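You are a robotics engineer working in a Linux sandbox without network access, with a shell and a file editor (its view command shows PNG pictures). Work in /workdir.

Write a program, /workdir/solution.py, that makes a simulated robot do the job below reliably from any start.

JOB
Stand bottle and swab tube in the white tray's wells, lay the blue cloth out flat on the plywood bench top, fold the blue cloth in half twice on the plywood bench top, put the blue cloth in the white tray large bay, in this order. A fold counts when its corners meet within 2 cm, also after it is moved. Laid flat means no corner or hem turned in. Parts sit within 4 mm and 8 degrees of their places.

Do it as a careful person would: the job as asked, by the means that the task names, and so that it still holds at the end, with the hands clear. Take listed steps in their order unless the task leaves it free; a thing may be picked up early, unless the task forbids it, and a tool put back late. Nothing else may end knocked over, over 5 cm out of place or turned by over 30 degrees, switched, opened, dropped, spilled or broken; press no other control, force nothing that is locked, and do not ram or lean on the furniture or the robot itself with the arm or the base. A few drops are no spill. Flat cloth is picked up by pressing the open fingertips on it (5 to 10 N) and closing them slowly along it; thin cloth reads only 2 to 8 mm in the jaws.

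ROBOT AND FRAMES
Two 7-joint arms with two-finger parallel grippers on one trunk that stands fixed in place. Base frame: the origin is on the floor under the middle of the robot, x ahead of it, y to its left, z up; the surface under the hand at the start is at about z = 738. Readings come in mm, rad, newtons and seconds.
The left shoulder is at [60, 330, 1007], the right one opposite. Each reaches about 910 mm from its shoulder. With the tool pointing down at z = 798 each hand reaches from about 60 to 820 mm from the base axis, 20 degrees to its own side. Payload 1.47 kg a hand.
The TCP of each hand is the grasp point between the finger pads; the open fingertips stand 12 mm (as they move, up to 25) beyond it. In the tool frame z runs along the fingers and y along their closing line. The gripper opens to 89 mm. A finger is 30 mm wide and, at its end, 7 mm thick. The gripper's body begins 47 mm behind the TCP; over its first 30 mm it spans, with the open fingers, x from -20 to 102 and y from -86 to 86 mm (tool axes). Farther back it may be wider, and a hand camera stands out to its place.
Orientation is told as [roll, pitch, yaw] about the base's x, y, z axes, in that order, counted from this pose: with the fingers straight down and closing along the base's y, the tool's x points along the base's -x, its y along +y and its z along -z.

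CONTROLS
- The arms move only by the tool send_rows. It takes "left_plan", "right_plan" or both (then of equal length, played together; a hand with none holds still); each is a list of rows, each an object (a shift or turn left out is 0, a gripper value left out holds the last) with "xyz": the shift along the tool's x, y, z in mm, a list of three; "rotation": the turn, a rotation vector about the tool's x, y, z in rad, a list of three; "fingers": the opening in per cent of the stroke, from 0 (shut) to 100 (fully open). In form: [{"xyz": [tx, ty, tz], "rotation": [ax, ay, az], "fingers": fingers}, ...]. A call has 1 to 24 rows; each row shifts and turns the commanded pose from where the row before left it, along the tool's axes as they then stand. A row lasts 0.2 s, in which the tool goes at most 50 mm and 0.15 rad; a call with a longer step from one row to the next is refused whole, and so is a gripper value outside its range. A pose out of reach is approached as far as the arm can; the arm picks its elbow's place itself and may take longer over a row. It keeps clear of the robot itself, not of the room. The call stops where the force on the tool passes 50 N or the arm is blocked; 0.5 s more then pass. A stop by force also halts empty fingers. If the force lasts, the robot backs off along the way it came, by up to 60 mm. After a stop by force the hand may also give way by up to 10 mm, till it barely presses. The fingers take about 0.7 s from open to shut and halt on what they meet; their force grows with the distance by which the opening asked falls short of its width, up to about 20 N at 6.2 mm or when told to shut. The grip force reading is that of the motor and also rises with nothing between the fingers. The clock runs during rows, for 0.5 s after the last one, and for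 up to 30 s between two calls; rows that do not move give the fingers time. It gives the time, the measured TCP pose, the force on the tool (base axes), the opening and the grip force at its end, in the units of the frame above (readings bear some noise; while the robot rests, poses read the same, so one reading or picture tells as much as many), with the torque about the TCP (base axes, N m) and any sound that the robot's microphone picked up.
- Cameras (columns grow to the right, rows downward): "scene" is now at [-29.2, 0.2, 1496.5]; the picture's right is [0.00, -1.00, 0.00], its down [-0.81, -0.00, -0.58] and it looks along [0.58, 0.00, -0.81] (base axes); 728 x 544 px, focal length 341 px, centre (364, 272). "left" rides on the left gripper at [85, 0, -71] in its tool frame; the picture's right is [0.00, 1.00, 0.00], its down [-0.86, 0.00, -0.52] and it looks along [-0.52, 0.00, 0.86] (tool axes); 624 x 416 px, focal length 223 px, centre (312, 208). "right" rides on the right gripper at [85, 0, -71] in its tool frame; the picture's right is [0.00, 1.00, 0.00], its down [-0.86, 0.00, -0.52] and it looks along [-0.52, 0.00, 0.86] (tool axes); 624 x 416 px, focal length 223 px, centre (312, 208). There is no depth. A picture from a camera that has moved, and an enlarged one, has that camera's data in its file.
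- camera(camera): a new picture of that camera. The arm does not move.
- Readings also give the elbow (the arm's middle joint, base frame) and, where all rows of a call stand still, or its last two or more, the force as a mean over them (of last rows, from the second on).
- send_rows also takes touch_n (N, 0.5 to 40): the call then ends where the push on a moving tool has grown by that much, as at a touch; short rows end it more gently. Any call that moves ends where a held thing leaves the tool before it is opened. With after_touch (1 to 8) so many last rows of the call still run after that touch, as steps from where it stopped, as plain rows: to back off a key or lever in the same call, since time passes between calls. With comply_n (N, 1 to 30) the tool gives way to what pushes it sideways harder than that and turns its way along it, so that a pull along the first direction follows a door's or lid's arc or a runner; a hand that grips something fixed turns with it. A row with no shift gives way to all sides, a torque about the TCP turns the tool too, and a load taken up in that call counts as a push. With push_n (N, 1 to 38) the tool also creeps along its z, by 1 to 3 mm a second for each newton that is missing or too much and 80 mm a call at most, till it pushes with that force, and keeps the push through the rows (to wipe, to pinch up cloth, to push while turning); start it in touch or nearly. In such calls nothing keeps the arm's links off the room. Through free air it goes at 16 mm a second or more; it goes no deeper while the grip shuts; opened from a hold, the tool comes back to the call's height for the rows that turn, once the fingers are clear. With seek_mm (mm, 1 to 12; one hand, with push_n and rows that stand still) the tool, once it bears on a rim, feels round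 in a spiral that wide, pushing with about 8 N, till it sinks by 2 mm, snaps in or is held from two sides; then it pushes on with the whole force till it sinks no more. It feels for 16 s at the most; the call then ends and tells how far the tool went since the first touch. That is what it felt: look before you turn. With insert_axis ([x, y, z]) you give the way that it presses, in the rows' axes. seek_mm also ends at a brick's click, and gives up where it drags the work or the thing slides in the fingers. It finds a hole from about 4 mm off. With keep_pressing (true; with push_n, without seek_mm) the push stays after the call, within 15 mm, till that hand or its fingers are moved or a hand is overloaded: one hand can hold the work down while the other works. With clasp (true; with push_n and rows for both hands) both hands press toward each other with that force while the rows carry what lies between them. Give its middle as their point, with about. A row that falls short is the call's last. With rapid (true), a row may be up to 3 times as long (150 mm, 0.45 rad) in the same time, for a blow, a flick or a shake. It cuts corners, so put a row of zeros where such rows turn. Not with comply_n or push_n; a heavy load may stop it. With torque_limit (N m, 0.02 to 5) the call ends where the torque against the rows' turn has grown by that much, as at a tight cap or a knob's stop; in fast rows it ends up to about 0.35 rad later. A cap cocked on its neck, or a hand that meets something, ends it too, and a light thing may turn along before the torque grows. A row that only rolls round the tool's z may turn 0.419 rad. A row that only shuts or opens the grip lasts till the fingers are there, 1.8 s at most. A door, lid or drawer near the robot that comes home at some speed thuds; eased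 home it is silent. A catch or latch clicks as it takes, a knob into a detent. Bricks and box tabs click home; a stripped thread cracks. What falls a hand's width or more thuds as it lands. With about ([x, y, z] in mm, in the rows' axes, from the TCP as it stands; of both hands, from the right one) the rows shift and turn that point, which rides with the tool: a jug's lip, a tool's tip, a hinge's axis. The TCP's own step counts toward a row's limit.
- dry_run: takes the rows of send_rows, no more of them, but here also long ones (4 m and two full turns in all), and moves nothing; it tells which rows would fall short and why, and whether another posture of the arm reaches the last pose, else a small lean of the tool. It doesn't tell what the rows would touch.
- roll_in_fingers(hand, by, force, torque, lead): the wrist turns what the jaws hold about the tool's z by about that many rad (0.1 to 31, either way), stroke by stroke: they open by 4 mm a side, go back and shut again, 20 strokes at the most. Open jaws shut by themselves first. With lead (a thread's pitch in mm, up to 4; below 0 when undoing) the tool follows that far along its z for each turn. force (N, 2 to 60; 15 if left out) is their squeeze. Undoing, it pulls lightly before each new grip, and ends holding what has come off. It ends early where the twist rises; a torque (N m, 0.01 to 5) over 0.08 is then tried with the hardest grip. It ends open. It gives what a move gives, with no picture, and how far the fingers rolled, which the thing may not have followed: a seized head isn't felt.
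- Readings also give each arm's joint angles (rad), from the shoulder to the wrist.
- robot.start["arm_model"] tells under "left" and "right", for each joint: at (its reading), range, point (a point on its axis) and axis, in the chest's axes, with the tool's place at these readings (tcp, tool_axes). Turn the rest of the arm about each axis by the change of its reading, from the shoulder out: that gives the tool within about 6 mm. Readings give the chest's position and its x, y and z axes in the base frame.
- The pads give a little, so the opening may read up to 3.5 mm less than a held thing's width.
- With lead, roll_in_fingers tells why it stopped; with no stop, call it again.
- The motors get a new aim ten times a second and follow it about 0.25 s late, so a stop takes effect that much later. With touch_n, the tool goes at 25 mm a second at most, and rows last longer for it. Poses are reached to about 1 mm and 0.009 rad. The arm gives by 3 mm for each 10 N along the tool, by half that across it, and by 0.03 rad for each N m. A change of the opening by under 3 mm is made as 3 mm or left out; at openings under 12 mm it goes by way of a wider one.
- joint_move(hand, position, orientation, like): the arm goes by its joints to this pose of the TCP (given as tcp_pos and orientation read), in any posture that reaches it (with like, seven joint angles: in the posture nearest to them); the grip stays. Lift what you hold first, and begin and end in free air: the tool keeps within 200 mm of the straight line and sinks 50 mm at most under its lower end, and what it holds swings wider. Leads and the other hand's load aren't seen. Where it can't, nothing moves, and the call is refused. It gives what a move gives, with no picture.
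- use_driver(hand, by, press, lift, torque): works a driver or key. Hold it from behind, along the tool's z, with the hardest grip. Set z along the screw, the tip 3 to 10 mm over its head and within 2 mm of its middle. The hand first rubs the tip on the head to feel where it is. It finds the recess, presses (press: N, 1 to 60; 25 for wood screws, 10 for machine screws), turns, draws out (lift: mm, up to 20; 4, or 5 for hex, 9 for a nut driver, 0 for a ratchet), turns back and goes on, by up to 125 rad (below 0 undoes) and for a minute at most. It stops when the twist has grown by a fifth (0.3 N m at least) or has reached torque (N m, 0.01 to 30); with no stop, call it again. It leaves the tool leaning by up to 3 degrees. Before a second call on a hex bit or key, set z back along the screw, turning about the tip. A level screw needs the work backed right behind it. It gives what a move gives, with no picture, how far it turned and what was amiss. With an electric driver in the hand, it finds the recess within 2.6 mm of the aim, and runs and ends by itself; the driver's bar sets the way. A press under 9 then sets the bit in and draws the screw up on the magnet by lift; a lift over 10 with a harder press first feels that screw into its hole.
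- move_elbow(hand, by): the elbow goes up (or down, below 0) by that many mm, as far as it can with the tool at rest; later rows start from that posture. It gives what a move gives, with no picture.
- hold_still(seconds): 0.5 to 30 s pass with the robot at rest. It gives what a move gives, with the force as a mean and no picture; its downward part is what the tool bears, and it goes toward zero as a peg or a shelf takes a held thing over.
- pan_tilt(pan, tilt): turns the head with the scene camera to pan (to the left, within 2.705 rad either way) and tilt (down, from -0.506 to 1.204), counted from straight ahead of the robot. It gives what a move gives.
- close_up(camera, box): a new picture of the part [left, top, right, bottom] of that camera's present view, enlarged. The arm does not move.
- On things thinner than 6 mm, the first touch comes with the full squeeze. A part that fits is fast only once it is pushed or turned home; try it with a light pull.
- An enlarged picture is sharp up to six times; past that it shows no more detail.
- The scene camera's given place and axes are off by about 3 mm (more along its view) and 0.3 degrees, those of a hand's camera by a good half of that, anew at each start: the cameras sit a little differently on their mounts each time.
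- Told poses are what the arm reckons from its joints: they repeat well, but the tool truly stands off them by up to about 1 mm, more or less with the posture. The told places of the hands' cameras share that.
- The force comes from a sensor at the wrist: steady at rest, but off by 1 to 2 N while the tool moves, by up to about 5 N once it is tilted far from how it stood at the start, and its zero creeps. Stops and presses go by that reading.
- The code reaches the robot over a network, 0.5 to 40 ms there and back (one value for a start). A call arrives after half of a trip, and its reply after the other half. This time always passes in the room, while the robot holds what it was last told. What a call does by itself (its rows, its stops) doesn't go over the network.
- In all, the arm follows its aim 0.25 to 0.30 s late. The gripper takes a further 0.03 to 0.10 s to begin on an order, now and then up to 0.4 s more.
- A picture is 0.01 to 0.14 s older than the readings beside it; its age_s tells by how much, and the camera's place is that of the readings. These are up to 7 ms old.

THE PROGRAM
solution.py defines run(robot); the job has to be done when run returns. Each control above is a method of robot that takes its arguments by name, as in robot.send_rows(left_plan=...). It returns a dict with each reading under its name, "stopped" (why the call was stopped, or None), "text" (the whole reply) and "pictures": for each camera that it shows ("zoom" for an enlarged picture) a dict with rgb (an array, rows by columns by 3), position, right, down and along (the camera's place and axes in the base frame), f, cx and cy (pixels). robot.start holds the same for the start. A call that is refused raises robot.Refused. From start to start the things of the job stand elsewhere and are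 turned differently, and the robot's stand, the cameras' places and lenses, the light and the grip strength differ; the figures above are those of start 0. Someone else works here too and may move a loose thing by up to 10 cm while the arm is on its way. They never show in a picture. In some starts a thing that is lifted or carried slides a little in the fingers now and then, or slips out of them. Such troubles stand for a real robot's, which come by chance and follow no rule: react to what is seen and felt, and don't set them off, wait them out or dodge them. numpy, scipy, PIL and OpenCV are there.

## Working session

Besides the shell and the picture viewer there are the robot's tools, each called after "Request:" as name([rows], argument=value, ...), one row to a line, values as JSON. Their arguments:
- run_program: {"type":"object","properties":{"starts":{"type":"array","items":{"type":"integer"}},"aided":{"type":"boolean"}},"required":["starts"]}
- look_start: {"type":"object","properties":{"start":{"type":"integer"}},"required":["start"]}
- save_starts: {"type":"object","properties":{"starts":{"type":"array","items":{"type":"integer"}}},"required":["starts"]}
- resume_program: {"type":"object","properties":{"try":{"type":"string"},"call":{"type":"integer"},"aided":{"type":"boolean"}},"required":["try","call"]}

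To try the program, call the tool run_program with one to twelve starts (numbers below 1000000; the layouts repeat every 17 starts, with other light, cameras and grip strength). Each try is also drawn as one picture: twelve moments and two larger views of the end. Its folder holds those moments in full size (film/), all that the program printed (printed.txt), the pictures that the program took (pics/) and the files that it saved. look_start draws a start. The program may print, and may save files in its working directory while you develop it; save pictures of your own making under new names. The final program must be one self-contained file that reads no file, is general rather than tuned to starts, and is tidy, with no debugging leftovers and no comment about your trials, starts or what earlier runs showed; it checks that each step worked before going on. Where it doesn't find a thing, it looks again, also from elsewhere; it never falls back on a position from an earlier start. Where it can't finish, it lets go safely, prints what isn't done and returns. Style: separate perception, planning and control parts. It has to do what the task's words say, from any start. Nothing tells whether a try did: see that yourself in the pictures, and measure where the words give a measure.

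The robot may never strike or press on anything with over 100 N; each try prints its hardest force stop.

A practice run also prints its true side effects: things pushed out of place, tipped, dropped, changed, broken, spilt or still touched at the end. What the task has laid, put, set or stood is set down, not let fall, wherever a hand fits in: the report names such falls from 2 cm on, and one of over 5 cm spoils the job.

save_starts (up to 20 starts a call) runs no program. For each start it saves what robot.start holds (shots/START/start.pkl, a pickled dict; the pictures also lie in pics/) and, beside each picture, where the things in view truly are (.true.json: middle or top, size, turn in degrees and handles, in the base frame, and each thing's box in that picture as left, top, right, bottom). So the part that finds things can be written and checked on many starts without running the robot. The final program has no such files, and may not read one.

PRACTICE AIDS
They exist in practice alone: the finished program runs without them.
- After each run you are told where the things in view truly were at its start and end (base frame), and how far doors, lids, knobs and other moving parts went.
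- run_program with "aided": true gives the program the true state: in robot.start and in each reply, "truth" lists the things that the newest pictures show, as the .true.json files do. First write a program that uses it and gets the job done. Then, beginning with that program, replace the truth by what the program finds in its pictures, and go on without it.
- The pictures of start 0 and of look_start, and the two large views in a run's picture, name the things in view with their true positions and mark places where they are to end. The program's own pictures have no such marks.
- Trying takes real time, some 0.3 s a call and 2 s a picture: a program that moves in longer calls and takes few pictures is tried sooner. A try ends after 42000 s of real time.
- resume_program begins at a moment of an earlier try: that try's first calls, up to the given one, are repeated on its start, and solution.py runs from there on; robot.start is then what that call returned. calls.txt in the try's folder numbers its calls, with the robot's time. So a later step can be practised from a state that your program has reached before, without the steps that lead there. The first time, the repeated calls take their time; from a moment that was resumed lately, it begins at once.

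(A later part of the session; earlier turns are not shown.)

```bash
cd /workdir; cat src/f_plan_cloth.py
```

```text
# Where to pinch the cloth, which way is to lead there when it is laid down again, and how wide
# the fingers open. They close along the lead; shut ones only press on the cloth.
Pinch = namedtuple('Pinch', 'point lead opening')
# How the cloth is laid: where the fingertips end, the way that they go, the length that hangs from them
# and, if it is drawn in over the bench's front edge, how far before the end it hangs there. With a
# radius, the cloth goes on from that end in a quarter circle to the left.
Lay = namedtuple('Lay', 'end direction length edge radius', defaults=(0.0, 0.0))
# A hand's part in a carry: its pinch, its side of the lead (1 left, -1 right) and its camera's (1 out, -1 in).
Share = namedtuple('Share', 'pinch side camera')
Carry = namedtuple('Carry', 'shares lay')

DRAW_LENGTH = 70.0
STROKE_FROM, STROKE_TO = 72.0, 18.0
EDGE_MARGIN, FALL_MARGIN, TRAY_MARGIN = 25.0, 95.0, 65.0
# In a bend the cloth trails this far behind the fingertips, which keep this height and then run out straight.
BEND_TRAIL, BEND_HEIGHT, BEND_RUN_OUT = 90.0, 35.0, 100.0
STAND_FRONT = 170.0
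CLOSE_SPAN = 260.0


def reaching(arm, tip, R, axis=None):
    """The pose with the shut fingertips at `tip`, leaning (about `axis`) as far as the arm's reach demands."""
    lean = np.cross(level(tip - arm.shoulder), UP)
    if axis is not None:
        lean = axis * np.sign(axis @ lean)

    def cost(angle):
        wrist = tip - (WRIST_LENGTH + fingertip(0)) * (turn(lean * angle) @ R[:, 2]) - arm.shoulder
        return max(0, norm(wrist) - 680) + max(0, wrist[2] - 350) + 40 * angle

    R = turn(lean * min(np.arange(0, 0.85 if axis is None else 0.5, 0.08), key=cost)) @ R
    return Pose(tip - R[:, 2] * fingertip(0), R)


def pinching_axes(share, lead, span):
    """The tool's axes for a pinch; hands that work close together lean apart."""
    outward = left_of(lead) * share.side
    tilt = max(0.0, (178 - span) / 220) if span else 0.0
    return tool_axes(-UP * np.cos(tilt) - outward * np.sin(tilt), outward * share.camera)


def pinch_pose(arm, share, span):
    """The fingers on the cloth."""
    point, lead, opening = share.pinch
    R = pinching_axes(share, lead, span)
    R = reaching(arm, point, R, R[:, 1] if opening else None).R
    return Pose(at_height(point - R[:, 2] * fingertip(opening), point[2] + finger_depth(R, opening)), R)


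def holding_pose(arm, share, span, middle, lead):
    """A hand's pose when the held edge has this middle and faces `lead`; near the trunk the fingers point back."""
    back = turn(left_of(AHEAD) * np.clip((310 - middle[0]) / 300, 0, 0.45))
    return reaching(arm, middle + left_of(lead) * share.side * span / 2, back @ pinching_axes(share, lead, span),
                    left_of(lead) if 0 < span < CLOSE_SPAN else None)


def held_edge(shares):
    """The middle, lead and span of what these hands pinch."""
    first, last = shares[0], shares[-1]
    if len(shares) == 1:
        return first.pinch.point, first.pinch.lead, 0.0
    along = first.pinch.point - last.pinch.point
    return last.pinch.point + along / 2, -left_of(level(along)) * first.side, norm(along)


def approach_poses(arm, share, span):
    """From high up and off to the side down to where the hand camera checks the pinch."""
    pose = pinch_pose(arm, share, span)
    aside = left_of(share.pinch.lead) * share.side * (max(0, 330 - span) / 2 if span else 0)
    return [arm.staging(shifted(pose, aside), share.pinch.point[2] + TRAVEL_HEIGHT), shifted(pose, UP * 85)]


def laying_course(lay):
    """The held edge is drawn well ahead as it sinks, so that the cloth lies down taut.

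    A cloth that comes in over the bench's edge cannot tuck its corners under as it lands.
    """
    length, edge = lay.length, lay.edge
    if edge:
        steps = [(edge, length + 25), (edge, 0.45 * length), (0.37 * length, 0.4 * length)]
    else:
        steps = [(1.22 * length, 0.85 * length + 62), (0.86 * length, 0.92 * length), (0.37 * length, 0.5 * length)]
    steps += [(22, 10 + 0.16 * length), (0, 15)]
    course = [(lay.end - lay.direction * before + UP * height, lay.direction) for before, height in steps]
    if not lay.radius:
        return course
    pivot = lay.end + left_of(lay.direction) * lay.radius
    leads = [heading(bearing(lay.direction) + angle) for angle in np.linspace(0, np.pi / 2, 5)]
    bend = [(pivot - left_of(lead) * lay.radius + lead * BEND_TRAIL + UP * BEND_HEIGHT, lead) for lead in leads]
    return course[:2] + bend + [(at_height(bend[-1][0], lay.end[2] + 15) + leads[-1] * BEND_RUN_OUT, leads[-1])]


def lifting_course(start, lead, lay):
    """The middle and lead of the held edge, from the bench up to where the cloth hangs over its new place."""
    swing = wrap(bearing(lay.direction) - bearing(lead))
    shift, height = lay.end - lay.direction * min(lay.edge or 1.22 * lay.length, 170) - start, 0.92 * lay.length + 55
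    return [(start + shift * way + UP * height * rise, heading(bearing(lead) + swing * turned))
            for way, rise, turned in ((0, 0.15, 0), (0.4, 0.65, 0), (0.7, 1, 0.25), (0.9, 1, 0.5), (1, 1, 0.75), (1, 1, 1))]


def course_of(start, lead, lay):
    """The whole way of the held edge; where nothing hangs, the cloth is only drawn along the bench."""
    return lifting_course(start, lead, lay) + laying_course(lay) if lay.length else [(lay.end, lead)]


def arm_points(arm, q):
    """Points along the forearm and the hand's body."""
    tool, joints, _ = arm.forward(q)
    return np.vstack([np.linspace(joints[3], joints[4], 6), np.linspace(joints[4], tool.p - 120 * tool.R[:, 2], 3)])


def rate_carry(arms, shares, lay, known):
    """The best camera sides for these shares, and how hard the carry then is on the arms."""
    start, lead, span = held_edge(list(shares.values()))
    course = course_of(start, lead, lay)
    chosen, paths, total = {}, [], 0.0
    for hand, share in shares.items():
        arm, options = arms[hand], []
        for camera in (share.camera,) if 0 < span < CLOSE_SPAN else (-1, 1):
            option = share._replace(camera=camera)
            poses = approach_poses(arm, option, span) + [pinch_pose(arm, option, span)]
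            key = hand, share.side, camera
            if key not in known:
                tracks = [arm.track(q, poses) for q in arm.postures(poses[0])]
                known[key] = sorted(((strain, postures[-1]) for postures, strain in tracks), key=lambda t: t[0])[:2]
            tilt = 2 * abs(poses[-1].R[2, 0])
            for first, q in known[key]:
                if first < 10:
                    postures, strain = arm.track(q, [holding_pose(arm, option, span, *step) for step in course])
                    options.append((max(first, strain) + tilt, option, [q] + postures))
        if not options:
            return np.inf, None
        strain, chosen[hand], postures = min(options, key=lambda option: option[0])
        paths.append([arm_points(arm, q) for q in postures])
        total += strain
    if len(paths) == 2:
        gap = min(np.linalg.norm(a[:, None] - b, axis=2).min() for a, b in zip(*paths))
        total += max(0, 145 - gap) / 5
    return total, Carry(chosen, lay)


def plan_carry(arms, pinches, lays):
    """Which hands take these pinches, and which of the (cost, lay) pairs they lay the cloth to; None if none can."""
    if len(pinches) == 1:
        casts = [{hand: Share(pinches[0], 1, 1)} for hand in SIDE]
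    else:
        side = np.sign((pinches[0].point - pinches[1].point) @ left_of(pinches[0].lead + pinches[1].lead))
        casts = [{first: Share(pinches[0], side, -side), second: Share(pinches[1], -side, side)}
                 for first, second in itertools.permutations(SIDE)]
    lead = held_edge(list(casts[0].values()))[1]
    lays = [(cost + 0.4 * abs(wrap(bearing(lay.direction) - bearing(lead))), lay) for cost, lay in lays]
    best, least, known = None, 9.0, {}
    for cost, lay in sorted(lays, key=lambda option: option[0]):
        for shares in casts:
            if cost + 0.5 < least:
                strain, carry = rate_carry(arms, shares, lay, known)
                if cost + strain < least:
                    best, least = carry, cost + strain
    return best


class Room:
    """The free plywood to the right of the tray."""

    def __init__(self, arms, bench, tray):
        self.bench, self.tray = bench, tray
        self.width = bench.coordinates(tray.outline())[1].min() - TRAY_MARGIN
        self.handy = at_height((arms['left'].shoulder + arms['right'].shoulder) / 2 + AHEAD * 400, bench.corner[2])

    def way_in(self, points, margin=EDGE_MARGIN):
        """The shortest shift that brings these points on to the free plywood, this far from its front edge."""
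        ahead, left = self.bench.coordinates(points)
        sideways = min(max(0, EDGE_MARGIN - left.min()), self.width - left.max())
        return self.bench.place(max(0, margin - ahead.min()), sideways) - self.bench.corner

    def holds(self, points):
        """Whether these points lie on the plywood and clear of the tray."""
        return norm(self.way_in(points)) < EDGE_MARGIN

    def lay(self, direction, length, width):
        """A lay as handy as the room allows, well back from the front edge."""
        end = self.handy + direction * length / 2
        covered = [end + direction * along + left_of(direction) * side * width / 2
                   for along in (25, -length - 10) for side in (1, -1)]
        return Lay(end + self.way_in(covered, FALL_MARGIN), direction, length)

    def lay_from_edge(self, ahead, left, length):
        """A lay that ends at this place and begins in the gap between the robot's stand and the bench."""
        gap = self.bench.place(0, left)[0] - STAND_FRONT
        return Lay(self.bench.place(ahead, left), self.bench.ahead, length, ahead + min(gap / 2, 45))

    def lay_over_edge(self, length, width, margin):
        """A lay from the front edge inward that leaves the cloth `margin` behind that edge."""
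        left = np.clip(self.bench.coordinates(self.handy)[1], width / 2 + EDGE_MARGIN, self.width - width / 2)
        return self.lay_from_edge(margin + length, left, length)

    def lay_toward_tray(self, length):
        """A lay over the front edge that bends round, so that the held edge ends facing the large bay."""
        radius = 100
        left = np.clip(self.bench.coordinates(self.handy)[1] - 100, 115, self.width - radius - BEND_TRAIL - BEND_RUN_OUT - 60)
        return self.lay_from_edge(self.bench.coordinates(self.tray.bay())[0] - radius, left, length)._replace(radius=radius)

    def spreading_lays(self, pinches):
        """Lays for a cloth that hangs from these pinches, each with a cost for being awkward."""
        ahead, left, length = self.bench.ahead, left_of(self.bench.ahead), CLOTH_SIDE - 38
        if len(pinches) == 1:
            return [(0, self.lay(way * left, 400, 200)) for way in (1, -1)]
        return ([(0, self.lay_over_edge(length, CLOTH_SIDE, DRAW_LENGTH + 35))]
                + [(3, self.lay(direction, length, CLOTH_SIDE)) for direction in (-ahead, left, -left)])

    def is_clear(self, pinch):
        """Whether the fingers stay off the tray's walls: beside the tray or well within its large bay."""
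        tray = self.tray
        tips = [pinch.point + way * pinch.lead * (pinch.opening / 2 + 8) for way in (1, -1)]
        return (all(tray.distance(tip) > 24 for tip in tips)
                or all(tray.distance(tip) < -20 and (tip - tray.bay()) @ tray.ahead < 60 for tip in tips))


def trust(cloth, corner, laid, blunt):
    """How well a corner of the outline serves as a hold; the trailing ones have hung free, so they are likely the cloth's own.

    A blunt corner may be turned in and has to hang free. If it has, it is curled and a pinch bends it back.
    """
    trailing = laid is not None and corner.point @ laid < (cloth.outline @ laid).min() + 20
    if any(apart(corner.point, point) < 70 for point in blunt):
        return 3.0 if trailing else 0.02
    return float(1 / (1 + np.exp(4.5 - corner.boldness - 1.6 * cloth.share - 1.2 * trailing)))


def corner_pinch(corner, lead, opening):
    """A pinch just inside a corner."""
    depth = (opening / 2 - 1) / np.sin(np.clip(corner.angle, 1.2, 1.8) / 2)
    return Pinch(corner.point + level(corner.edges[0] + corner.edges[1]) * depth, lead, opening)


def edge_lead(corner, edge, lead):
    """The outward direction of one of a corner's edges, kept near to the common lead of both hands."""
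    outward = left_of(corner.edges[edge]) * (-1, 1)[edge]
    return heading(bearing(lead) + np.clip(wrap(bearing(outward) - bearing(lead)), -0.6, 0.6))


def spreading_options(cloth, laid, blunt, opening):
    """Ways to take hold of a cloth that is not yet flat, each with its promise.

    Best are both corners of a side that was not held last; then a corner and its hem, one corner, and last the middle.
    """
    options = []
    for a, b in itertools.permutations(cloth.corners, 2):
        along, span = level(b.point - a.point), apart(a.point, b.point)
        lead = -left_of(along)
        if 170 < span < 1.06 * CLOTH_SIDE and (cloth.middle - a.point) @ lead < 0:
            neighbours = 1 / (1 + (((cloth.outline - a.point) @ lead).max() / 80) ** 4)
            facing = 0.7 + 0.3 * min(a.edges[0] @ along, -b.edges[1] @ along)
            whole = min(span / CLOTH_SIDE, 1) ** (2 * cloth.share) * (min(*a.runs, *b.runs, 80) / 40) ** 0.4
            fresh = 0.35 if laid is not None and lead @ laid > 0.7 else 1
            options.append((trust(cloth, a, laid, blunt) * trust(cloth, b, laid, blunt) * neighbours * facing * whole * fresh,
                            [corner_pinch(corner, edge_lead(corner, edge, lead), opening) for edge, corner in enumerate((a, b))]))
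    for corner in cloth.corners:
        for way, run in zip((1, -1), corner.runs):
            middle, along = fit_line(cloth.stretch(corner.index, way * (run - 34), way * (run - 6)))
            lead = -left_of(along) * way
            if 165 < run < 1.06 * CLOTH_SIDE:
                options.append((trust(cloth, corner, laid, blunt) * 0.3 * run / CLOTH_SIDE,
                                [corner_pinch(corner, lead, opening), Pinch(middle - lead * opening / 2, lead, opening)]))
        options.append((0.1 * trust(cloth, corner, laid, blunt),
                        [corner_pinch(corner, -level(corner.edges[0] + corner.edges[1]), opening + 10)]))
    options.append((1e-6, [Pinch(cloth.middle, AHEAD, opening)]))
    return [option for option in options if len(option[1]) == 1 or cloth.share > 0.3]


def drawing_pinches(cloth, side):
    """Where shut fingertips press on one side of the cloth to draw it along."""
    sheet = cloth.sheet
    outward, along = sheet.outward[side], sheet.lines[side][1]
    return [Pinch(cloth.nearest(sheet.middles[side] + along * way * 0.36 * sheet.lengths[side]) - outward * 16, outward, 0)
            for way in (1, -1)]


def plan_strokes(arms, sheet, first):
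    """For each hand, a stroke of the shut fingertips out toward one of two opposite corners, if both are within reach."""
    strokes = {}
    for hand, index in zip(('right', 'left'), sorted((first, first + 2), key=lambda i: sheet.corners[i][1])):
        corner, outward = sheet.corners[index], level(sheet.corners[index] - sheet.middle)
        share = Share(Pinch(corner - outward * STROKE_FROM, outward, 0), 1, 1)
        strain, strokes[index] = rate_carry(arms, {hand: share}, Lay(corner, outward, 0), {})
        if strain > 9:
            return {}
    return strokes


def folding_leads(ahead, corners):
    """Leads for the first fold, best first. The right one of the trailing corners ends on top and should not be curled."""
    def cost(lead):
        _, blunt = min(corners, key=lambda corner: corner[0] @ (lead + left_of(lead)))
        return max(blunt, 4) - 2 * (lead @ ahead)

    return sorted((ahead, left_of(ahead), -left_of(ahead)), key=cost)


def midline_pinches(sheet, lead, opening, insets):
    """Pinches just behind the line that halves the sheet, near its left and right end as seen along `lead`."""
    pinches, left = [], sheet.side_toward(left_of(lead))
    for side, inset in zip((left, (left + 2) % 4), insets):
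        inward = level(sheet.middles[side - 2] - sheet.middles[side])
        ahead = left_of(inward) * np.sign(left_of(inward) @ lead)
        pinches.append(Pinch(sheet.middles[side] + inward * inset - ahead * 1.5, ahead, opening))
    return pinches


def plan_stowing(sheet, tray, depth):
    """The left hand takes the spine that faces the tray, with one finger `depth` inside it, and lays it in the bay."""
    left, opening = left_of(tray.ahead), depth + 12
    side = sheet.side_toward(left)
    pinch = Pinch(sheet.middles[side] - sheet.outward[side] * (depth - opening / 2), sheet.outward[side], opening)
    return Carry({'left': Share(pinch, 1, 1)}, Lay(tray.bay() + left * 55 + UP * TRAY_FLOOR, left, CLOTH_SIDE / 2 - 30))
```

```bash
cd /workdir; cat src/g_control.py; cat dev/pk.py dev/view.py dev/lib.py
```

```text
# ======================================================================================
# Control
# ======================================================================================

class Body:
    """Moves the arms and takes pictures."""

    ROWS_PER_CALL = 24
    EASY = 0.8

    def __init__(self, robot):
        self.robot = robot
        self.readings = robot.start
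        chest = np.array(robot.start['chest position'], float)
        self.arms = {hand: ArmModel(hand, robot.start['arm_model'][hand], chest) for hand in SIDE}
        self.table = NOMINAL_TABLE

    def pose(self, hand):
        angles = self.readings[hand + '_orientation']
        return Pose(np.array(self.readings[hand + '_tcp_pos'], float),
                    Rotation.from_euler('xyz', angles).as_matrix() @ TOOL_AT_ZERO)

    def joints(self, hand):
        return np.array(self.readings[hand + '_joint angles'], float)

    def opening(self, hand):
        return float(self.readings[hand + '_opening'])

    def grasp_force(self, hand):
        return float(self.readings[hand + '_grasp_force'])

    def send(self, plans, **options):
        """Plays rows for one or both hands; returns why they were stopped, or None."""
        for first in range(0, len(next(iter(plans.values()))), self.ROWS_PER_CALL):
            part = {hand + '_plan': rows[first:first + self.ROWS_PER_CALL] for hand, rows in plans.items()}
            self.readings = self.robot.send_rows(**part, **options)
            if self.readings['stopped']:
                return self.readings['stopped']
        return None

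    def follow(self, paths, step=45.0, opening=None, settle=0, **options):
        """Leads the hands together through their poses; an opening may be given for each pose."""
        last = {hand: self.pose(hand) for hand in paths}
        plans = {hand: [] for hand in paths}
        length = len(next(iter(paths.values())))
        openings = opening if isinstance(opening, list) else [opening] * length
        for index in range(length):
            count = max(steps_between(last[hand], paths[hand][index], step, 0.14) for hand in paths)
            for hand in paths:
                for pose in between(last[hand], paths[hand][index], count):
                    before = last[hand]
                    row = {'xyz': (before.R.T @ (pose.p - before.p)).tolist(),
                           'rotation': turn_vector(before.R.T @ pose.R).tolist()}
                    if openings[index] is not None:
                        row['fingers'] = 100 * min(openings[index], STROKE) / STROKE
                    plans[hand].append(row)
                    last[hand] = pose
        return self.send({hand: rows + [{}] * settle for hand, rows in plans.items()}, **options)

    def move(self, hand, *poses, **options):
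        return self.follow({hand: list(poses)}, **options)

    def grip(self, hands, opening, **options):
        return self.send({hand: [{'fingers': 100 * opening / STROKE}] for hand in hands}, **options)

    def lift_off(self, hands, height):
        """Raises hands that press on something by this much, taking the load off slowly."""
        heights = [*np.arange(0.5, 3.1, 0.5), height]
        self.follow({hand: [shifted(self.pose(hand), UP * up) for up in heights] for hand in hands}, step=20, settle=1)

    def rise(self, hands, height):
        """Lifts those hands that are lower to this height over the bench; hands close together part first."""
        if apart(self.pose('left').p, self.pose('right').p) < CLOSE_SPAN:
            self.follow({hand: [shifted(self.pose(hand), left_of(AHEAD) * SIDE[hand] * 110 + UP * 40)] for hand in SIDE})
        low = [hand for hand in hands if self.pose(hand).p[2] < self.table + height - 15]
        paths = {}
        for hand in low:
            pose = self.pose(hand)
            paths[hand] = [self.arms[hand].staging(pose, self.table + min(height, 160)),
                           self.arms[hand].staging(pose, self.table + height)]
        if paths:
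            self.follow(paths)

    def go_by_joints(self, hand, pose, posture):
        """Tells whether the arm found a way to this pose and posture."""
        angles = Rotation.from_matrix(pose.R @ TOOL_AT_ZERO).as_euler('xyz')
        try:
            self.readings = self.robot.joint_move(hand=hand, position=pose.p.tolist(),
                                                  orientation=angles.tolist(), like=posture.tolist())
        except self.robot.Refused:
            return False
        return True

    def swing(self, hand, pose, posture):
        """Changes an arm's posture by its joints, high over the bench, and in several goes if need be."""
        arm = self.arms[hand]
        self.rise([hand], TRAVEL_HEIGHT)
        for share in (0, 0.5, 0.3, 0.7):
            partway = self.joints(hand) + share * (posture - self.joints(hand))
            if share:
                self.go_by_joints(hand, arm.staging(arm.forward(partway)[0], self.table + TRAVEL_HEIGHT), partway)
            if self.go_by_joints(hand, pose, posture):
                return

    def prepare(self, hand, poses):
        """Gives the arm a posture from which it can go straight through all these poses."""
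        arm = self.arms[hand]
        present = arm.track(self.joints(hand), poses)[1]
        if present > self.EASY:
            stage = arm.staging(poses[0], self.table + TRAVEL_HEIGHT)
            posture, strain = arm.best_start([stage] + poses)
            if strain < present - 0.2:
                self.swing(hand, stage, posture)

    def park(self, *hands):
        """Takes hands out to the sides, clear of the work and of the head camera's view."""
        paths = {}
        for hand in hands:
            pose = Pose(np.array([330.0, 480.0 * SIDE[hand], self.table + TRAVEL_HEIGHT]),
                        tool_axes(-UP, AHEAD - SIDE[hand] * left_of(AHEAD)))
            if norm(pose.p - self.pose(hand).p) > 30:
                paths[hand] = [pose]
        self.rise(list(paths), TRAVEL_HEIGHT)
        for hand, poses in paths.items():
            self.prepare(hand, poses)
        if paths:
            self.follow(paths)

    def touch_down(self, hand, depth, force=3.0):
        """Lowers a hand gently by up to `depth`; tells whether it met something."""
        stop = self.move(hand, shifted(self.pose(hand), -UP * depth), step=3.0, touch_n=force)
        return stop is not None and not has_slipped(stop)


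def has_slipped(stop):
    return stop is not None and 'left the tool' in stop


class Eyes:
    """Takes pictures of given places, with what is known of the cameras' errors taken out."""

    def __init__(self, robot, body):
        self.robot, self.body = robot, body
        self.at_start = {name: View(picture) for name, picture in robot.start['pictures'].items()}
        self.tool_at_start = {hand: body.pose(hand) for hand in SIDE}
        self.corrections = {name: np.zeros(3) for name in ('scene', 'left', 'right')}

    def box(self, camera, points):
        view = self.at_start[camera]
        if camera in SIDE:
            now, then = self.body.pose(camera), self.tool_at_start[camera]
            points = then.p + (points - now.p) @ now.R @ then.R.T
        pixels = view.project(points)
        middle = (pixels.min(axis=0) + pixels.max(axis=0)) / 2
        share = np.clip((np.ptp(pixels, axis=0) / view.size).max(), 0.2, 1)
        low = np.clip(middle - view.size * share / 2, 0, view.size * (1 - share))
        return [int(v) for v in np.r_[low, low + view.size * share]]

    def look(self, camera, points=None):
        """A view from a camera, enlarged on these points if any are given."""
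        if points is None:
            picture = self.robot.camera(camera=camera)['pictures'][camera]
        else:
            picture = self.robot.close_up(camera=camera, box=self.box(camera, np.asarray(points)))['pictures']['zoom']
        if camera not in SIDE:
            return View(picture, self.corrections[camera])
        tool = self.body.pose(camera)
        view = View(picture, tool.R @ self.corrections[camera])
        view.hide_gripper(tool)
        return view

    def calibrate(self, hand):
        """Corrects a hand camera's place by the shut fingertips, seen against the plywood."""
        tool = self.body.pose(hand)
        error = fingertip_error(self.look(hand, cube(tool.p + tool.R[:, 2] * 20, 40)), tool)
        if error is not None:
            self.corrections[hand] += tool.R.T @ error

import sys,re,glob; sys.path.insert(0,'dev')
from view import *
ims=[];labs=[];key=sys.argv[2]
for spec in sys.argv[3:]:
    s,_,pick=spec.partition(':'); D='runs/%s_start%s'%(sys.argv[1],s); n=-1
    for l in open(D+'/log.txt'):
        m=re.search(r'snap (\d+)',l)
        if m: k=int(m[1])
        if 'say '+key in l:
            n+=1
            if pick and str(n) not in pick.split(','): continue
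            f=glob.glob(D+'/snap%03d*'%k)[0]; d=load(f); t=[t for t in d['truth'] if 'cloth' in t['name']][0]
            u,v=project(d,np.array(t['centre']))[0].astype(int); h=int(d['f']*(120 if key!='G1' else 200)/np.linalg.norm(np.array(t['centre'])-d['position']))
            ims.append(np.clip(d['rgb'][:,:,::-1][max(v-h,0):v+h,max(u-h,0):u+h]*1.2,0,255).astype(np.uint8)); labs.append('%s #%d %s'%(s,k,l.split('say')[1].strip()))
grid(ims,labs,4,420,'tmp/a.png')
import sys, glob, pickle, cv2, numpy as np, os
def load(f):
    d=pickle.load(open(f,'rb')); d['rgb']=cv2.imdecode(d['rgb'],1)[:,:,::-1].copy(); return d
def project(pic, P):
    d = np.atleast_2d(P) - pic['position']; z = d @ pic['along']
    return np.column_stack([pic['cx'] + pic['f'] * (d @ pic['right']) / z, pic['cy'] + pic['f'] * (d @ pic['down']) / z])
def draw(f):
    d=load(f); im=d['rgb'][:,:,::-1].copy()
    for t in d['truth'] or []:
        if 'own_corners' in t:
            for i,(u,v) in enumerate(project(d,np.array(t['own_corners']))):
                if abs(u)<5000 and abs(v)<5000:
                    cv2.circle(im,(int(u),int(v)),3,(0,0,255),1); cv2.putText(im,str(i),(int(u)+4,int(v)-4),0,0.5,(0,0,255),1)
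    return im
def grid(ims,labs,cols,w,out):
    h=int(w*max(i.shape[0]/i.shape[1] for i in ims)); res=[]
    for lab,i in zip(labs,ims):
        s=w/i.shape[1]; j=cv2.resize(i,(w,min(h,int(i.shape[0]*s))),interpolation=cv2.INTER_AREA if s<1 else cv2.INTER_CUBIC)
        k=np.zeros((h,w,3),np.uint8); k[:j.shape[0]]=j
        cv2.putText(k,lab,(3,14),0,0.45,(0,0,0),3); cv2.putText(k,lab,(3,14),0,0.45,(0,255,255),1); res.append(k)
    while len(res)%cols: res.append(res[0]*0)
    cv2.imwrite(out,np.vstack([np.hstack(res[i:i+cols]) for i in range(0,len(res),cols)]))
if __name__=='__main__':
    cols,w=int(sys.argv[1]),int(sys.argv[2])
    fs=sys.argv[3:] or sorted(glob.glob(sorted(glob.glob('runs/*'))[-1]+'/**/snap*.pkl',recursive=True))
    grid([draw(f) for f in fs],[f.split('/')[1][:3]+' '+os.path.basename(f)[4:-4] for f in fs],cols,w,'tmp/a.png')
import glob,sys; sys.path.insert(0,'/workdir/dev')
exec(''.join(open(f).read() for f in sorted(glob.glob('/workdir/src/[a-y]_*.py'))))
import view, pickle
np.set_printoptions(precision=2, suppress=True, linewidth=170)
```

```bash
cd /workdir; grep -h "stowing" runs/068_start*/log.txt | head -50; for s in 45 47 52 53 54 56; do echo == $s; grep -E "stowing|say (G3|G2|un|o )|offsets|stow " runs/068_start$s/log.txt | grep -A8 -B2 " stow " | cut -c1-110 | head -30; done; ls runs/068_start45/*_w.pkl runs/068_start45/*_c.pkl
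```

```text
   >> stowing pinched (6 -5 0) (10 -7 1) (5 -6 2)
   >> stowing pinched (6 -5 0) (10 -7 2) (3 -7 3)
   >> stowing in (-2 -5 1) (-3 -12 4) (-19 1 4)
   >> stowing pinched (15 -7 -1) (14 -11 4) (2 -12 3)
   >> stowing in (11 -5 -2) (11 -15 8) (1 -37 2)
   >> stowing pinched (2 1 1) (0 -1 2) (-16 -0 3)
   >> stowing pinched (1 0 1) (0 -2 2) (-32 10 0)
   >> stowing pinched (10 -3 2) (10 -3 3) (3 -1 3)
   >> stowing in (4 -0 3) (3 -0 4) (-1 0 4)
   >> stowing pinched (9 -5 -1) (13 -4 -1) (13 -1 0)
   >> stowing in (3 -2 0) (3 -1 1) (6 -2 2)
   >> stowing pinched (11 -6 2) (8 -5 7) (-12 -9 10)
   >> stowing in (10 -6 3) (6 -7 10) (-11 -10 12)
   >> stowing pinched (2 1 1) (0 -2 3) (0 0 4)
   >> stowing pinched (2 0 1) (0 -4 5) (-5 -2 5)
   >> stowing pinched (4 -3 1) (9 -0 2) (4 3 3)
   >> stowing in (-2 -3 3) (0 -3 10) (-18 -0 5)
   >> stowing pinched (7 -5 2) (-3 -23 3) (7 -4 4)
   >> stowing pinched (7 -6 2) (-5 -24 3) (4 -5 3)
   >> stowing in (-3 -5 2) (-18 -30 -4) (-8 -14 -3)
   >> stowing pinched (13 -6 1) (11 -4 1) (6 -1 11)
   >> stowing in (2 -3 1) (-5 -10 3) (-22 6 9)
   >> stowing pinched (7 -0 0) (9 -6 1) (5 -3 1)
   >> stowing pinched (7 1 0) (9 -4 0) (4 -3 1)
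   >> stowing pinched (7 2 1) (8 -4 3) (-15 -4 0)
   >> stowing in (0 0 1) (-28 -6 0) (-55 10 -7)
== 45
   >> say G2=13
   >> offsets (6 -5 0) (11 -7 1) (8 -6 2)
   >> #101 0.27 stow l 3:177 lead 82 dir 89
   >> stowing pinched (6 -5 0) (10 -7 1) (5 -6 2)
   >> say un(l2.0)
   >> #105 0.26 stow l 3:173 lead 82 dir 89
   >> stowing pinched (6 -5 0) (10 -7 2) (3 -7 3)
   >> say o 3.2
   >> stowing in (-2 -5 1) (-3 -12 4) (-19 1 4)
   >> say G3=19
   >> offsets (-2 -5 0) (-2 -12 4) (-18 -0 3)
   >> say o 2.0 2.4
   >> say o 3.6
   >> say G2=17
--
   >> say G2=17
   >> offsets (15 -7 0) (13 -8 5) (11 -3 7)
   >> #186 0.27 stow l 0:167 lead 88 dir 88
   >> stowing pinched (15 -7 -1) (14 -11 4) (2 -12 3)
   >> say o 3.2
   >> stowing in (11 -5 -2) (11 -15 8) (1 -37 2)
   >> say G3=37
   >> offsets (11 -5 -2) (11 -15 8) (2 -37 2)
== 47
   >> say G2=5
   >> offsets (1 0 1) (0 0 2) (-4 1 2)
   >> #147 0.26 stow l 0:181 lead 99 dir 102
   >> stowing pinched (2 1 1) (0 -1 2) (-16 -0 3)
   >> say un(l2.0)
   >> #151 0.25 stow l 0:163 lead 97 dir 102
   >> stowing pinched (1 0 1) (0 -2 2) (-32 10 0)
   >> say un(l2.5)
== 52
   >> say G2=13
   >> offsets (11 -5 1) (8 -4 5) (2 1 9)
   >> #85 0.27 stow l 2:174 lead 82 dir 84
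   >> stowing pinched (11 -6 2) (8 -5 7) (-12 -9 10)
   >> say o 3.8
   >> stowing in (10 -6 3) (6 -7 10) (-11 -10 12)
   >> say G3=22
   >> offsets (10 -7 3) (6 -8 10) (-10 -10 12)
== 53
   >> say G2=4
   >> offsets (2 1 1) (0 -2 3) (1 0 4)
   >> #83 0.26 stow l 3:170 lead 88 dir 92
   >> stowing pinched (2 1 1) (0 -2 3) (0 0 4)
   >> say un(l0.0)
   >> #87 0.26 stow l 3:166 lead 90 dir 92
   >> stowing pinched (2 0 1) (0 -4 5) (-5 -2 5)
   >> say un(l2.4)
   >> say un(r0.0 l2.7)
   >> say o 2.0 2.4
   >> say o 4.1
   >> say G2=10
   >> offsets (4 -2 1) (10 1 2) (9 5 2)
   >> say G2=9
   >> offsets (4 -2 1) (9 -0 2) (7 3 2)
   >> #195 0.27 stow l 1:161 lead 88 dir 92
   >> stowing pinched (4 -3 1) (9 -0 2) (4 3 3)
   >> say o 2.7
   >> stowing in (-2 -3 3) (0 -3 10) (-18 -0 5)
   >> say G3=19
   >> offsets (-2 -3 2) (1 -3 8) (-16 3 5)
== 54
   >> say G2=23
   >> offsets (7 -5 2) (-2 -23 3) (9 -5 4)
   >> #157 0.27 stow l 1:164 lead 81 dir 87
   >> stowing pinched (7 -5 2) (-3 -23 3) (7 -4 4)
   >> say un(l1.2)
   >> #161 0.27 stow l 1:160 lead 79 dir 87
   >> stowing pinched (7 -6 2) (-5 -24 3) (4 -5 3)
   >> say o 2.8
   >> stowing in (-3 -5 2) (-18 -30 -4) (-8 -14 -3)
   >> say G3=36
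   >> offsets (-3 -5 3) (-17 -31 -4) (-7 -15 -2)
   >> say o 2.1 2.3
   >> say o 2.8
   >> say G2=14
--
   >> say G2=14
   >> offsets (13 -5 0) (11 -4 0) (8 -2 9)
   >> #241 0.26 stow l 1:170 lead 81 dir 87
   >> stowing pinched (13 -6 1) (11 -4 1) (6 -1 11)
   >> say o 2.8
   >> stowing in (2 -3 1) (-5 -10 3) (-22 6 9)
   >> say G3=26
   >> offsets (2 -3 1) (-5 -10 3) (-21 6 9)
== 56
   >> say G2=12
   >> offsets (8 -0 0) (10 -6 1) (6 -3 1)
   >> #115 0.26 stow l 3:174 lead 80 dir 88
   >> stowing pinched (7 -0 0) (9 -6 1) (5 -3 1)
   >> say un(l0.0)
   >> #119 0.26 stow l 3:171 lead 80 dir 88
   >> stowing pinched (7 1 0) (9 -4 0) (4 -3 1)
   >> say un(l2.0)
   >> #123 0.25 stow l 0:151 lead 70 dir 88
   >> stowing pinched (7 2 1) (8 -4 3) (-15 -4 0)
   >> say o 3.6
   >> stowing in (0 0 1) (-28 -6 0) (-55 10 -7)
   >> say G3=56
   >> offsets (0 0 1) (-28 -6 -2) (-55 10 -8)
   >> say o 2.4 2.4
   >> say o 4.1
   >> say G2=23
runs/068_start45/snap094_scene_c.pkl
runs/068_start45/snap099_scene_c.pkl
runs/068_start45/snap103_left_w.pkl
runs/068_start45/snap107_left_w.pkl
runs/068_start45/snap108_left_w.pkl
runs/068_start45/snap111_scene_c.pkl
runs/068_start45/snap179_scene_c.pkl
runs/068_start45/snap184_scene_c.pkl
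runs/068_start45/snap188_left_w.pkl
runs/068_start45/snap189_left_w.pkl
runs/068_start45/snap192_scene_c.pkl
```

```bash
cd /workdir; python dev/view.py 4 440 runs/068_start45/*_w.pkl runs/068_start52/*_w.pkl runs/068_start49/*_w.pkl runs/068_start47/*_w.pkl runs/068_start51/*_w.pkl
```

```text
(no output)
```

View /workdir/tmp/a.png

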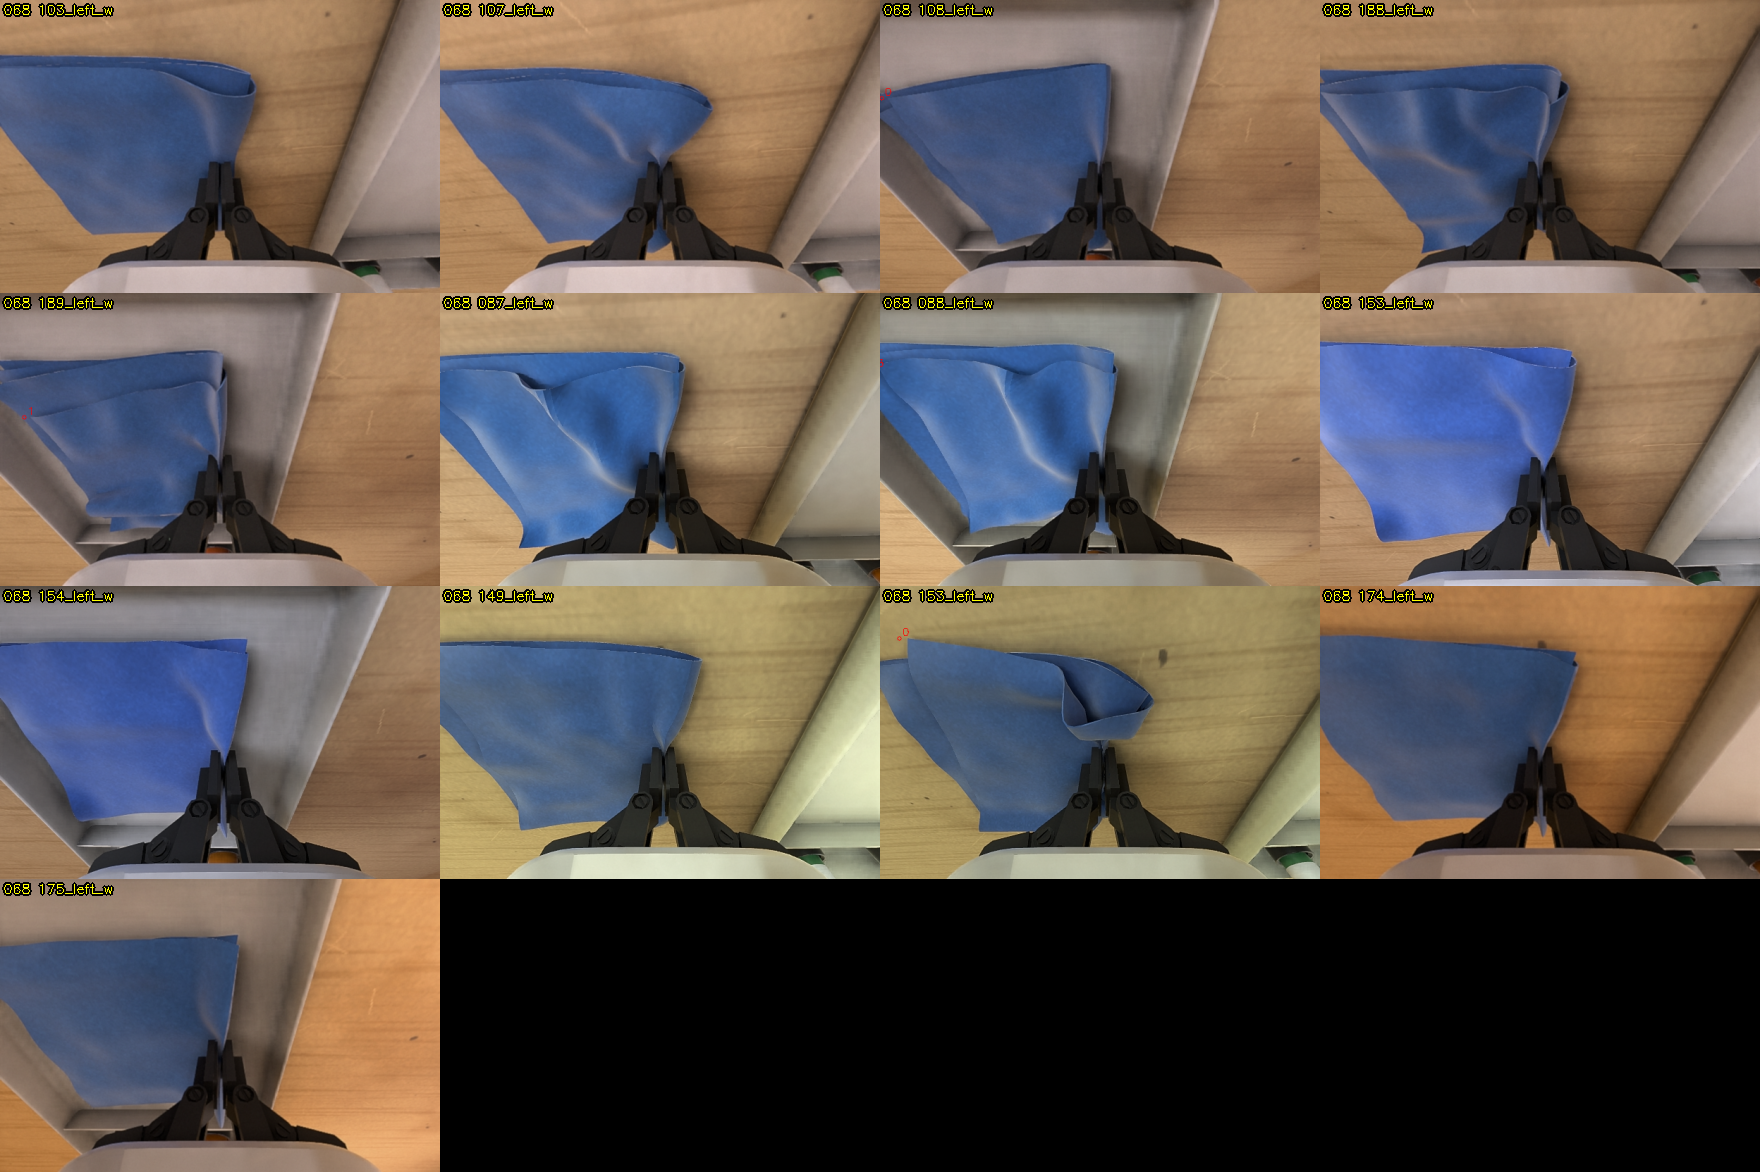

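```bash
cd /workdir; ls -la dev/x*.py | awk '{print $5,$8,$9}' | tr '\n' ';'; grep -l "stow" dev/x*.py; grep -n "tilt" dev/x*.py | cut -c1-170 | head -30; cat dev/x25.py; sed -n '/^def fingertip(/,/^def [a-eg-z]/p' src/*.py | head -40
```

```text
3833 05:53 dev/x1.py;947 10:34 dev/x10.py;224 13:57 dev/x11.py;1594 12:27 dev/x12.py;90 13:57 dev/x13.py;1067 14:05 dev/x14.py;2143 14:13 dev/x15.py;1420 16:41 dev/x16.py;1096 16:06 dev/x17.py;2263 16:36 dev/x18.py;525 16:45 dev/x19.py;392 06:21 dev/x2.py;2149 18:25 dev/x20.py;1051 18:29 dev/x21.py;895 20:59 dev/x22.py;948 21:25 dev/x23.py;1107 21:31 dev/x24.py;332 22:13 dev/x25.py;1059 07:47 dev/x3.py;2057 08:10 dev/x4.py;255 22:13 dev/x5.py;1181 09:12 dev/x6.py;344 09:15 dev/x7.py;507 09:34 dev/x8.py;85 12:42 dev/x9.py;dev/x11.py
dev/x25.py
dev/x5.py
dev/x8.py
dev/x16.py:8:    for k, (off, tilt, force, opening, inset, pace) in enumerate(TRIALS):
dev/x16.py:11:            return tool_axes(-UP * np.cos(tilt) - outward * np.sin(tilt), outward * share.camera)
dev/x16.py:18:        print('\n', (off, tilt, force, opening, inset, pace), 'gather', g, a, body.opening('left'), end=' ')
dev/x18.py:8:    for k, (off, tilt, force, depth, pace) in enumerate(TRIALS):
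dev/x18.py:14:        p = pose(opening, tilt)
dev/x18.py:21:        rows = [{}, {}] + [{'xyz': (p.R.T @ (pose(o, tilt).p - pose(o0, tilt).p)).tolist(), 'fingers': 100 * o / STROKE} for o0, o in zip(os_, os_[1:])]
dev/x18.py:26:        print('\n', (off, tilt, force, depth, pace), j, body.opening('left'), 'moved', np.linalg.norm(b - a, axis=1), np.linalg.norm(c - a, axis=1), end=' '
dev/x20.py:10:    for k, (off, tilt, push, opening, inset) in enumerate(TRIALS):
dev/x20.py:13:            return tool_axes(-UP * np.cos(tilt) - outward * np.sin(tilt), outward * share.camera)
dev/x20.py:25:        print('\n', (off, tilt, push, opening, inset), 'gather', g, a, body.opening('left'), end=' ')
def run(robot):
    spy, place = resume_dev(robot); task = ClothTask(place)
    spy.layer = np.array(LAYERS)
    trace_fold2(spy, place); trace_stow(spy, place)
    task.locate(); task.fold_again(); task.stow(); task.locate()
    print(*[l[6:] for l in open('log.txt') if '>> reach' in l or '>> offsets' in l or '>> stowing' in l])
def fingertip(opening):
    """How far the fingertips stand beyond the TCP at an opening."""
    return float(np.interp(opening, [0, 20, 40, 62, 89], [25.3, 26.0, 24.7, 21.2, 12.8]))


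def finger_depth(R, opening):
    """How far the lowest edge of the fingers lies under the TCP."""
    return -R[2, 2] * fingertip(opening) + FINGER_HALF_WIDTH * abs(R[2, 0])


# ======================================================================================
# Perception
# ======================================================================================

# What the things look like, at their nominal size. An item is a stack of bands
# (from, to, radius at both ends, colour), foot first.
Kind = namedtuple('Kind', 'name colour length radius bands well_side well_radius side_grip top_grip')
BOTTLE = Kind('bottle', 'orange', 119.0, 18.2,
              ((0, 29, 18, 18, 'orange'), (29, 73, 18.2, 18.2, 'white'), (73, 83, 18, 18, 'orange'),
               (83, 93, 18, 10.5, 'orange'), (93, 119, 10, 10, 'white')), 1, 21.8, 70.0, 84.0)
TUBE = Kind('swab tube', 'green', 80.0, 12.5,
            ((0, 24.5, 12, 12, 'green'), (24.5, 63.5, 12.5, 12.5, 'white'), (63.5, 67.5, 12, 12, 'green'),
             (67.5, 80, 12.9, 12.9, 'white')), -1, 17.0, 53.0, 63.0)
TRAY_LENGTH, TRAY_WIDTH, TRAY_HEIGHT, TRAY_FLOOR = 300.0, 222.0, 29.0, 4.0
WELL_AHEAD, WELL_ASIDE, WELL_TOP, WELL_WALL, BAY_BEHIND = 110.0, 51.0, 24.0, 2.8, 37.0
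NOMINAL_TABLE = 738.0

Item = namedtuple('Item', 'foot axis scale score')
CIRCLE = np.array([heading(a) for a in np.linspace(0, 2 * np.pi, 24, endpoint=False)])


class Tray(namedtuple('Tray', 'centre ahead scale')):
    """The tray; `ahead` points from its large bay toward its wells."""

    def place(self, ahead, aside):
        return self.centre + self.scale * (ahead * self.ahead + aside * left_of(self.ahead))

    def well(self, kind):
        return self.place(WELL_AHEAD, WELL_ASIDE * kind.well_side)
```

```bash
cd /workdir; sed -n '/^class Tray/,/^def find_wells\|^def find_item\|^class Item/p' src/b_perception.py | head -110; grep -n "def survey" -A48 src/h_job_items.py
```

```text
class Tray(namedtuple('Tray', 'centre ahead scale')):
    """The tray; `ahead` points from its large bay toward its wells."""

    def place(self, ahead, aside):
        return self.centre + self.scale * (ahead * self.ahead + aside * left_of(self.ahead))

    def well(self, kind):
        return self.place(WELL_AHEAD, WELL_ASIDE * kind.well_side)

    def bay(self):
        return self.place(-BAY_BEHIND, 0)

    def outline(self):
        return np.array([self.place(a * (TRAY_LENGTH / 2 - 12) + 12 * c[0], b * (TRAY_WIDTH / 2 - 12) + 12 * c[1])
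                         for a, b in itertools.product((-1, 1), repeat=2) for c in CIRCLE[::2]])

    def distance(self, p):
        """How far a point lies outside the tray, seen from above; below zero inside."""
        d = np.asarray(p) - self.centre
        out = np.abs([d @ self.ahead, d @ left_of(self.ahead)]) - self.scale * np.array([TRAY_LENGTH, TRAY_WIDTH]) / 2
        return norm(np.maximum(out, 0)) + min(out.max(), 0)


class Bench(namedtuple('Bench', 'corner ahead')):
    """The plywood top, by its front right corner and the direction away from its front edge."""

    def place(self, ahead, left):
        return self.corner + ahead * self.ahead + left * left_of(self.ahead)

    def coordinates(self, p):
        d = np.asarray(p) - self.corner
        return d @ self.ahead, d @ left_of(self.ahead)


def ramp(value, width):
    return np.clip(value / width, -1, 1)


class View:
    """A picture with its camera, and how much each pixel speaks for (+1) or against (-1) a colour."""

    def __init__(self, picture, correction=(0, 0, 0)):
        self.position = np.array(picture['position'], float) + correction
        self.axes = np.array([picture['right'], picture['down'], picture['along']], float)
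        self.focal = float(picture['f'])
        self.centre = np.array([picture['cx'], picture['cy']]) - 0.5
        self.rgb = cv2.GaussianBlur(np.asarray(picture['rgb'], np.float32), (0, 0), 0.8)
        self.size = np.array(self.rgb.shape[1::-1])
        log = np.log(self.rgb + 8)
        self.red, self.blue = log[..., 0] - log[..., 1], log[..., 2] - log[..., 1]
        self.light = log.max(axis=2)
        self.hidden = np.zeros(self.light.shape, bool)
        self.sample_wood(np.s_[:, :])

    def hide_gripper(self, tool):
        """Leaves the hand's own black fingers and white body out of all evidence."""
        body, fingers = np.zeros((2,) + self.light.shape, np.uint8)
        def box(front, half, ends):
            return self.project(tool.p + np.array(list(itertools.product((-20, front), (-half, half), ends))) @ tool.R.T)
        paint(body, box(24, 90, (-90, -44)), 1)
        paint(fingers, box(19, 90, (-50, 30)), 1)
        black = (self.light < self.wood[2] - 0.55) & (np.abs(self.red - 0.1) < 0.27) & (self.blue < 0.12)
        self.hidden = cv2.dilate(body | (fingers & black), disc(3)) > 0
        self.sample_wood(np.s_[:, :])

    def sample_wood(self, region):
        """Takes the plywood's colour in a region as the reference for all other colours."""
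        red, blue, light = self.red[region], self.blue[region], self.light[region]
        warm = (red - blue > 0.25) & (red > -0.05) & (light > np.log(70)) & ~self.hidden[region]
        if warm.sum() > 0.05 * warm.size > 0:
            self.wood = [float(np.median(channel[warm])) for channel in (red, blue, light)]
        elif not hasattr(self, 'wood'):
            self.wood = [0.2, -0.4, 5.0]

    def evidence(self, colour, region=np.s_[:, :]):
        red, blue, light = self.red[region], self.blue[region], self.light[region]
        wood_red, wood_blue, wood_light = self.wood
        if colour == 'blue':
            value = np.minimum(ramp(blue - red - 0.2, 0.15), ramp(blue - 0.08, 0.08))
        elif colour == 'orange':
            value = ramp(red - wood_red + 0.35 * np.maximum(wood_blue - blue, 0) - 0.17, 0.08)
        elif colour == 'green':
            in_the_open = np.minimum(ramp(wood_red - red - 0.36, 0.12), ramp(-0.05 - blue, 0.08))
            lit_by_wood = np.minimum(ramp(wood_red - red - 0.2, 0.08), ramp(wood_blue + 0.08 - blue, 0.08))
            value = np.maximum(in_the_open, lit_by_wood)
        elif colour == 'white':
            warmth = wood_red - wood_blue
            value = np.minimum.reduce([ramp(0.68 * warmth - (red - blue), 0.12 * warmth), ramp(red + 0.16, 0.06),
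                                       ramp(0.16 - blue, 0.08), ramp(light - wood_light + 0.8, 0.2)])
        elif colour == 'dark':
            value = ramp(wood_light - light - 0.75, 0.25)
        else:
            value = np.minimum.reduce([ramp(0.2 - np.abs(red - wood_red), 0.05),
                                       ramp(0.35 - np.abs(blue - wood_blue), 0.1), ramp(light - wood_light + 0.6, 0.1)])
        return np.where(self.hidden[region], 0, value).astype(np.float32)

    def project(self, points):
        d = (np.asarray(points) - self.position) @ self.axes.T
        return self.centre + self.focal * d[..., :2] / np.maximum(d[..., 2:], 1)

    def ground(self, pixels, z):
        """Where the rays through these pixels meet the level z."""
        d = (np.asarray(pixels, float) - self.centre) / self.focal
        rays = d @ self.axes[:2] + self.axes[2]
        return self.position + rays * (z - self.position[2]) / np.minimum(rays[..., 2:], -1e-3)

    def region(self, points):
        """The part of the picture that holds these points, as slices."""
        pixels = self.project(points)
        low = np.clip(np.floor(pixels.min(axis=0)), 0, self.size - 2).astype(int)
34:    def survey(self):
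35-        """Finds bench and tray, feels the bench's height and checks the hand cameras."""
36-        body = self.body
37-        view = self.overview()
38-        self.find_bench()
39-        spot = free_spot(view, self.bench, self.tray.place(0, -250), 80)
40-        heights = []
41-        for hand in SIDE:
42-            pose = Pose(spot + UP * 120, tool_axes(-UP, -SIDE[hand] * left_of(AHEAD)))
43-            body.prepare(hand, [pose])
44-            body.move(hand, shifted(pose, UP * 60), pose, opening=0, settle=2)
45-            self.eyes.calibrate(hand)
46-            body.move(hand, shifted(pose, -UP * (100 - fingertip(0))), step=30)
47-            if body.touch_down(hand, 42):
48-                heights.append(body.pose(hand).p[2] - fingertip(0))
49-            body.park(hand)
50-        if not heights:
51-            raise Failure('the bench top could not be felt')
52-        body.table = min(heights) if np.ptp(heights) > 4 else float(np.mean(heights))
53-        self.overview()
54-        self.find_bench()
55-
56-    def find_bench(self):
57-        for _ in range(3):
58-            self.bench = find_bench(self.eyes.look('scene'), self.body.table, self.tray)
59-            if self.bench is not None:
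60-                return
61-        raise Failure('the edges of the plywood top are not in sight')
62-
63-    def on_bench(self, point):
64-        ahead, left = self.bench.coordinates(point)
65-        return -10 < ahead < 750 and -60 < left < 1150
66-
67-
68-class ItemTask:
69-    """Stands the bottle or the swab tube in its well."""
70-
71-    def __init__(self, place, kind):
72-        self.place, self.body, self.eyes, self.kind = place, place.body, place.eyes, kind
73-        self.scale, self.uncovered = 1.0, 0
74-
75-    def locate(self):
76-        view = self.place.overview()
77-        for _ in range(2):
78-            item = find_item(view, self.kind, self.body.table, self.place.tray, self.place.on_bench, self.scale)
79-            if item is not None:
80-                return view, item
81-            view = self.eyes.look('scene')
82-        return view, self.search_by_hand()
```

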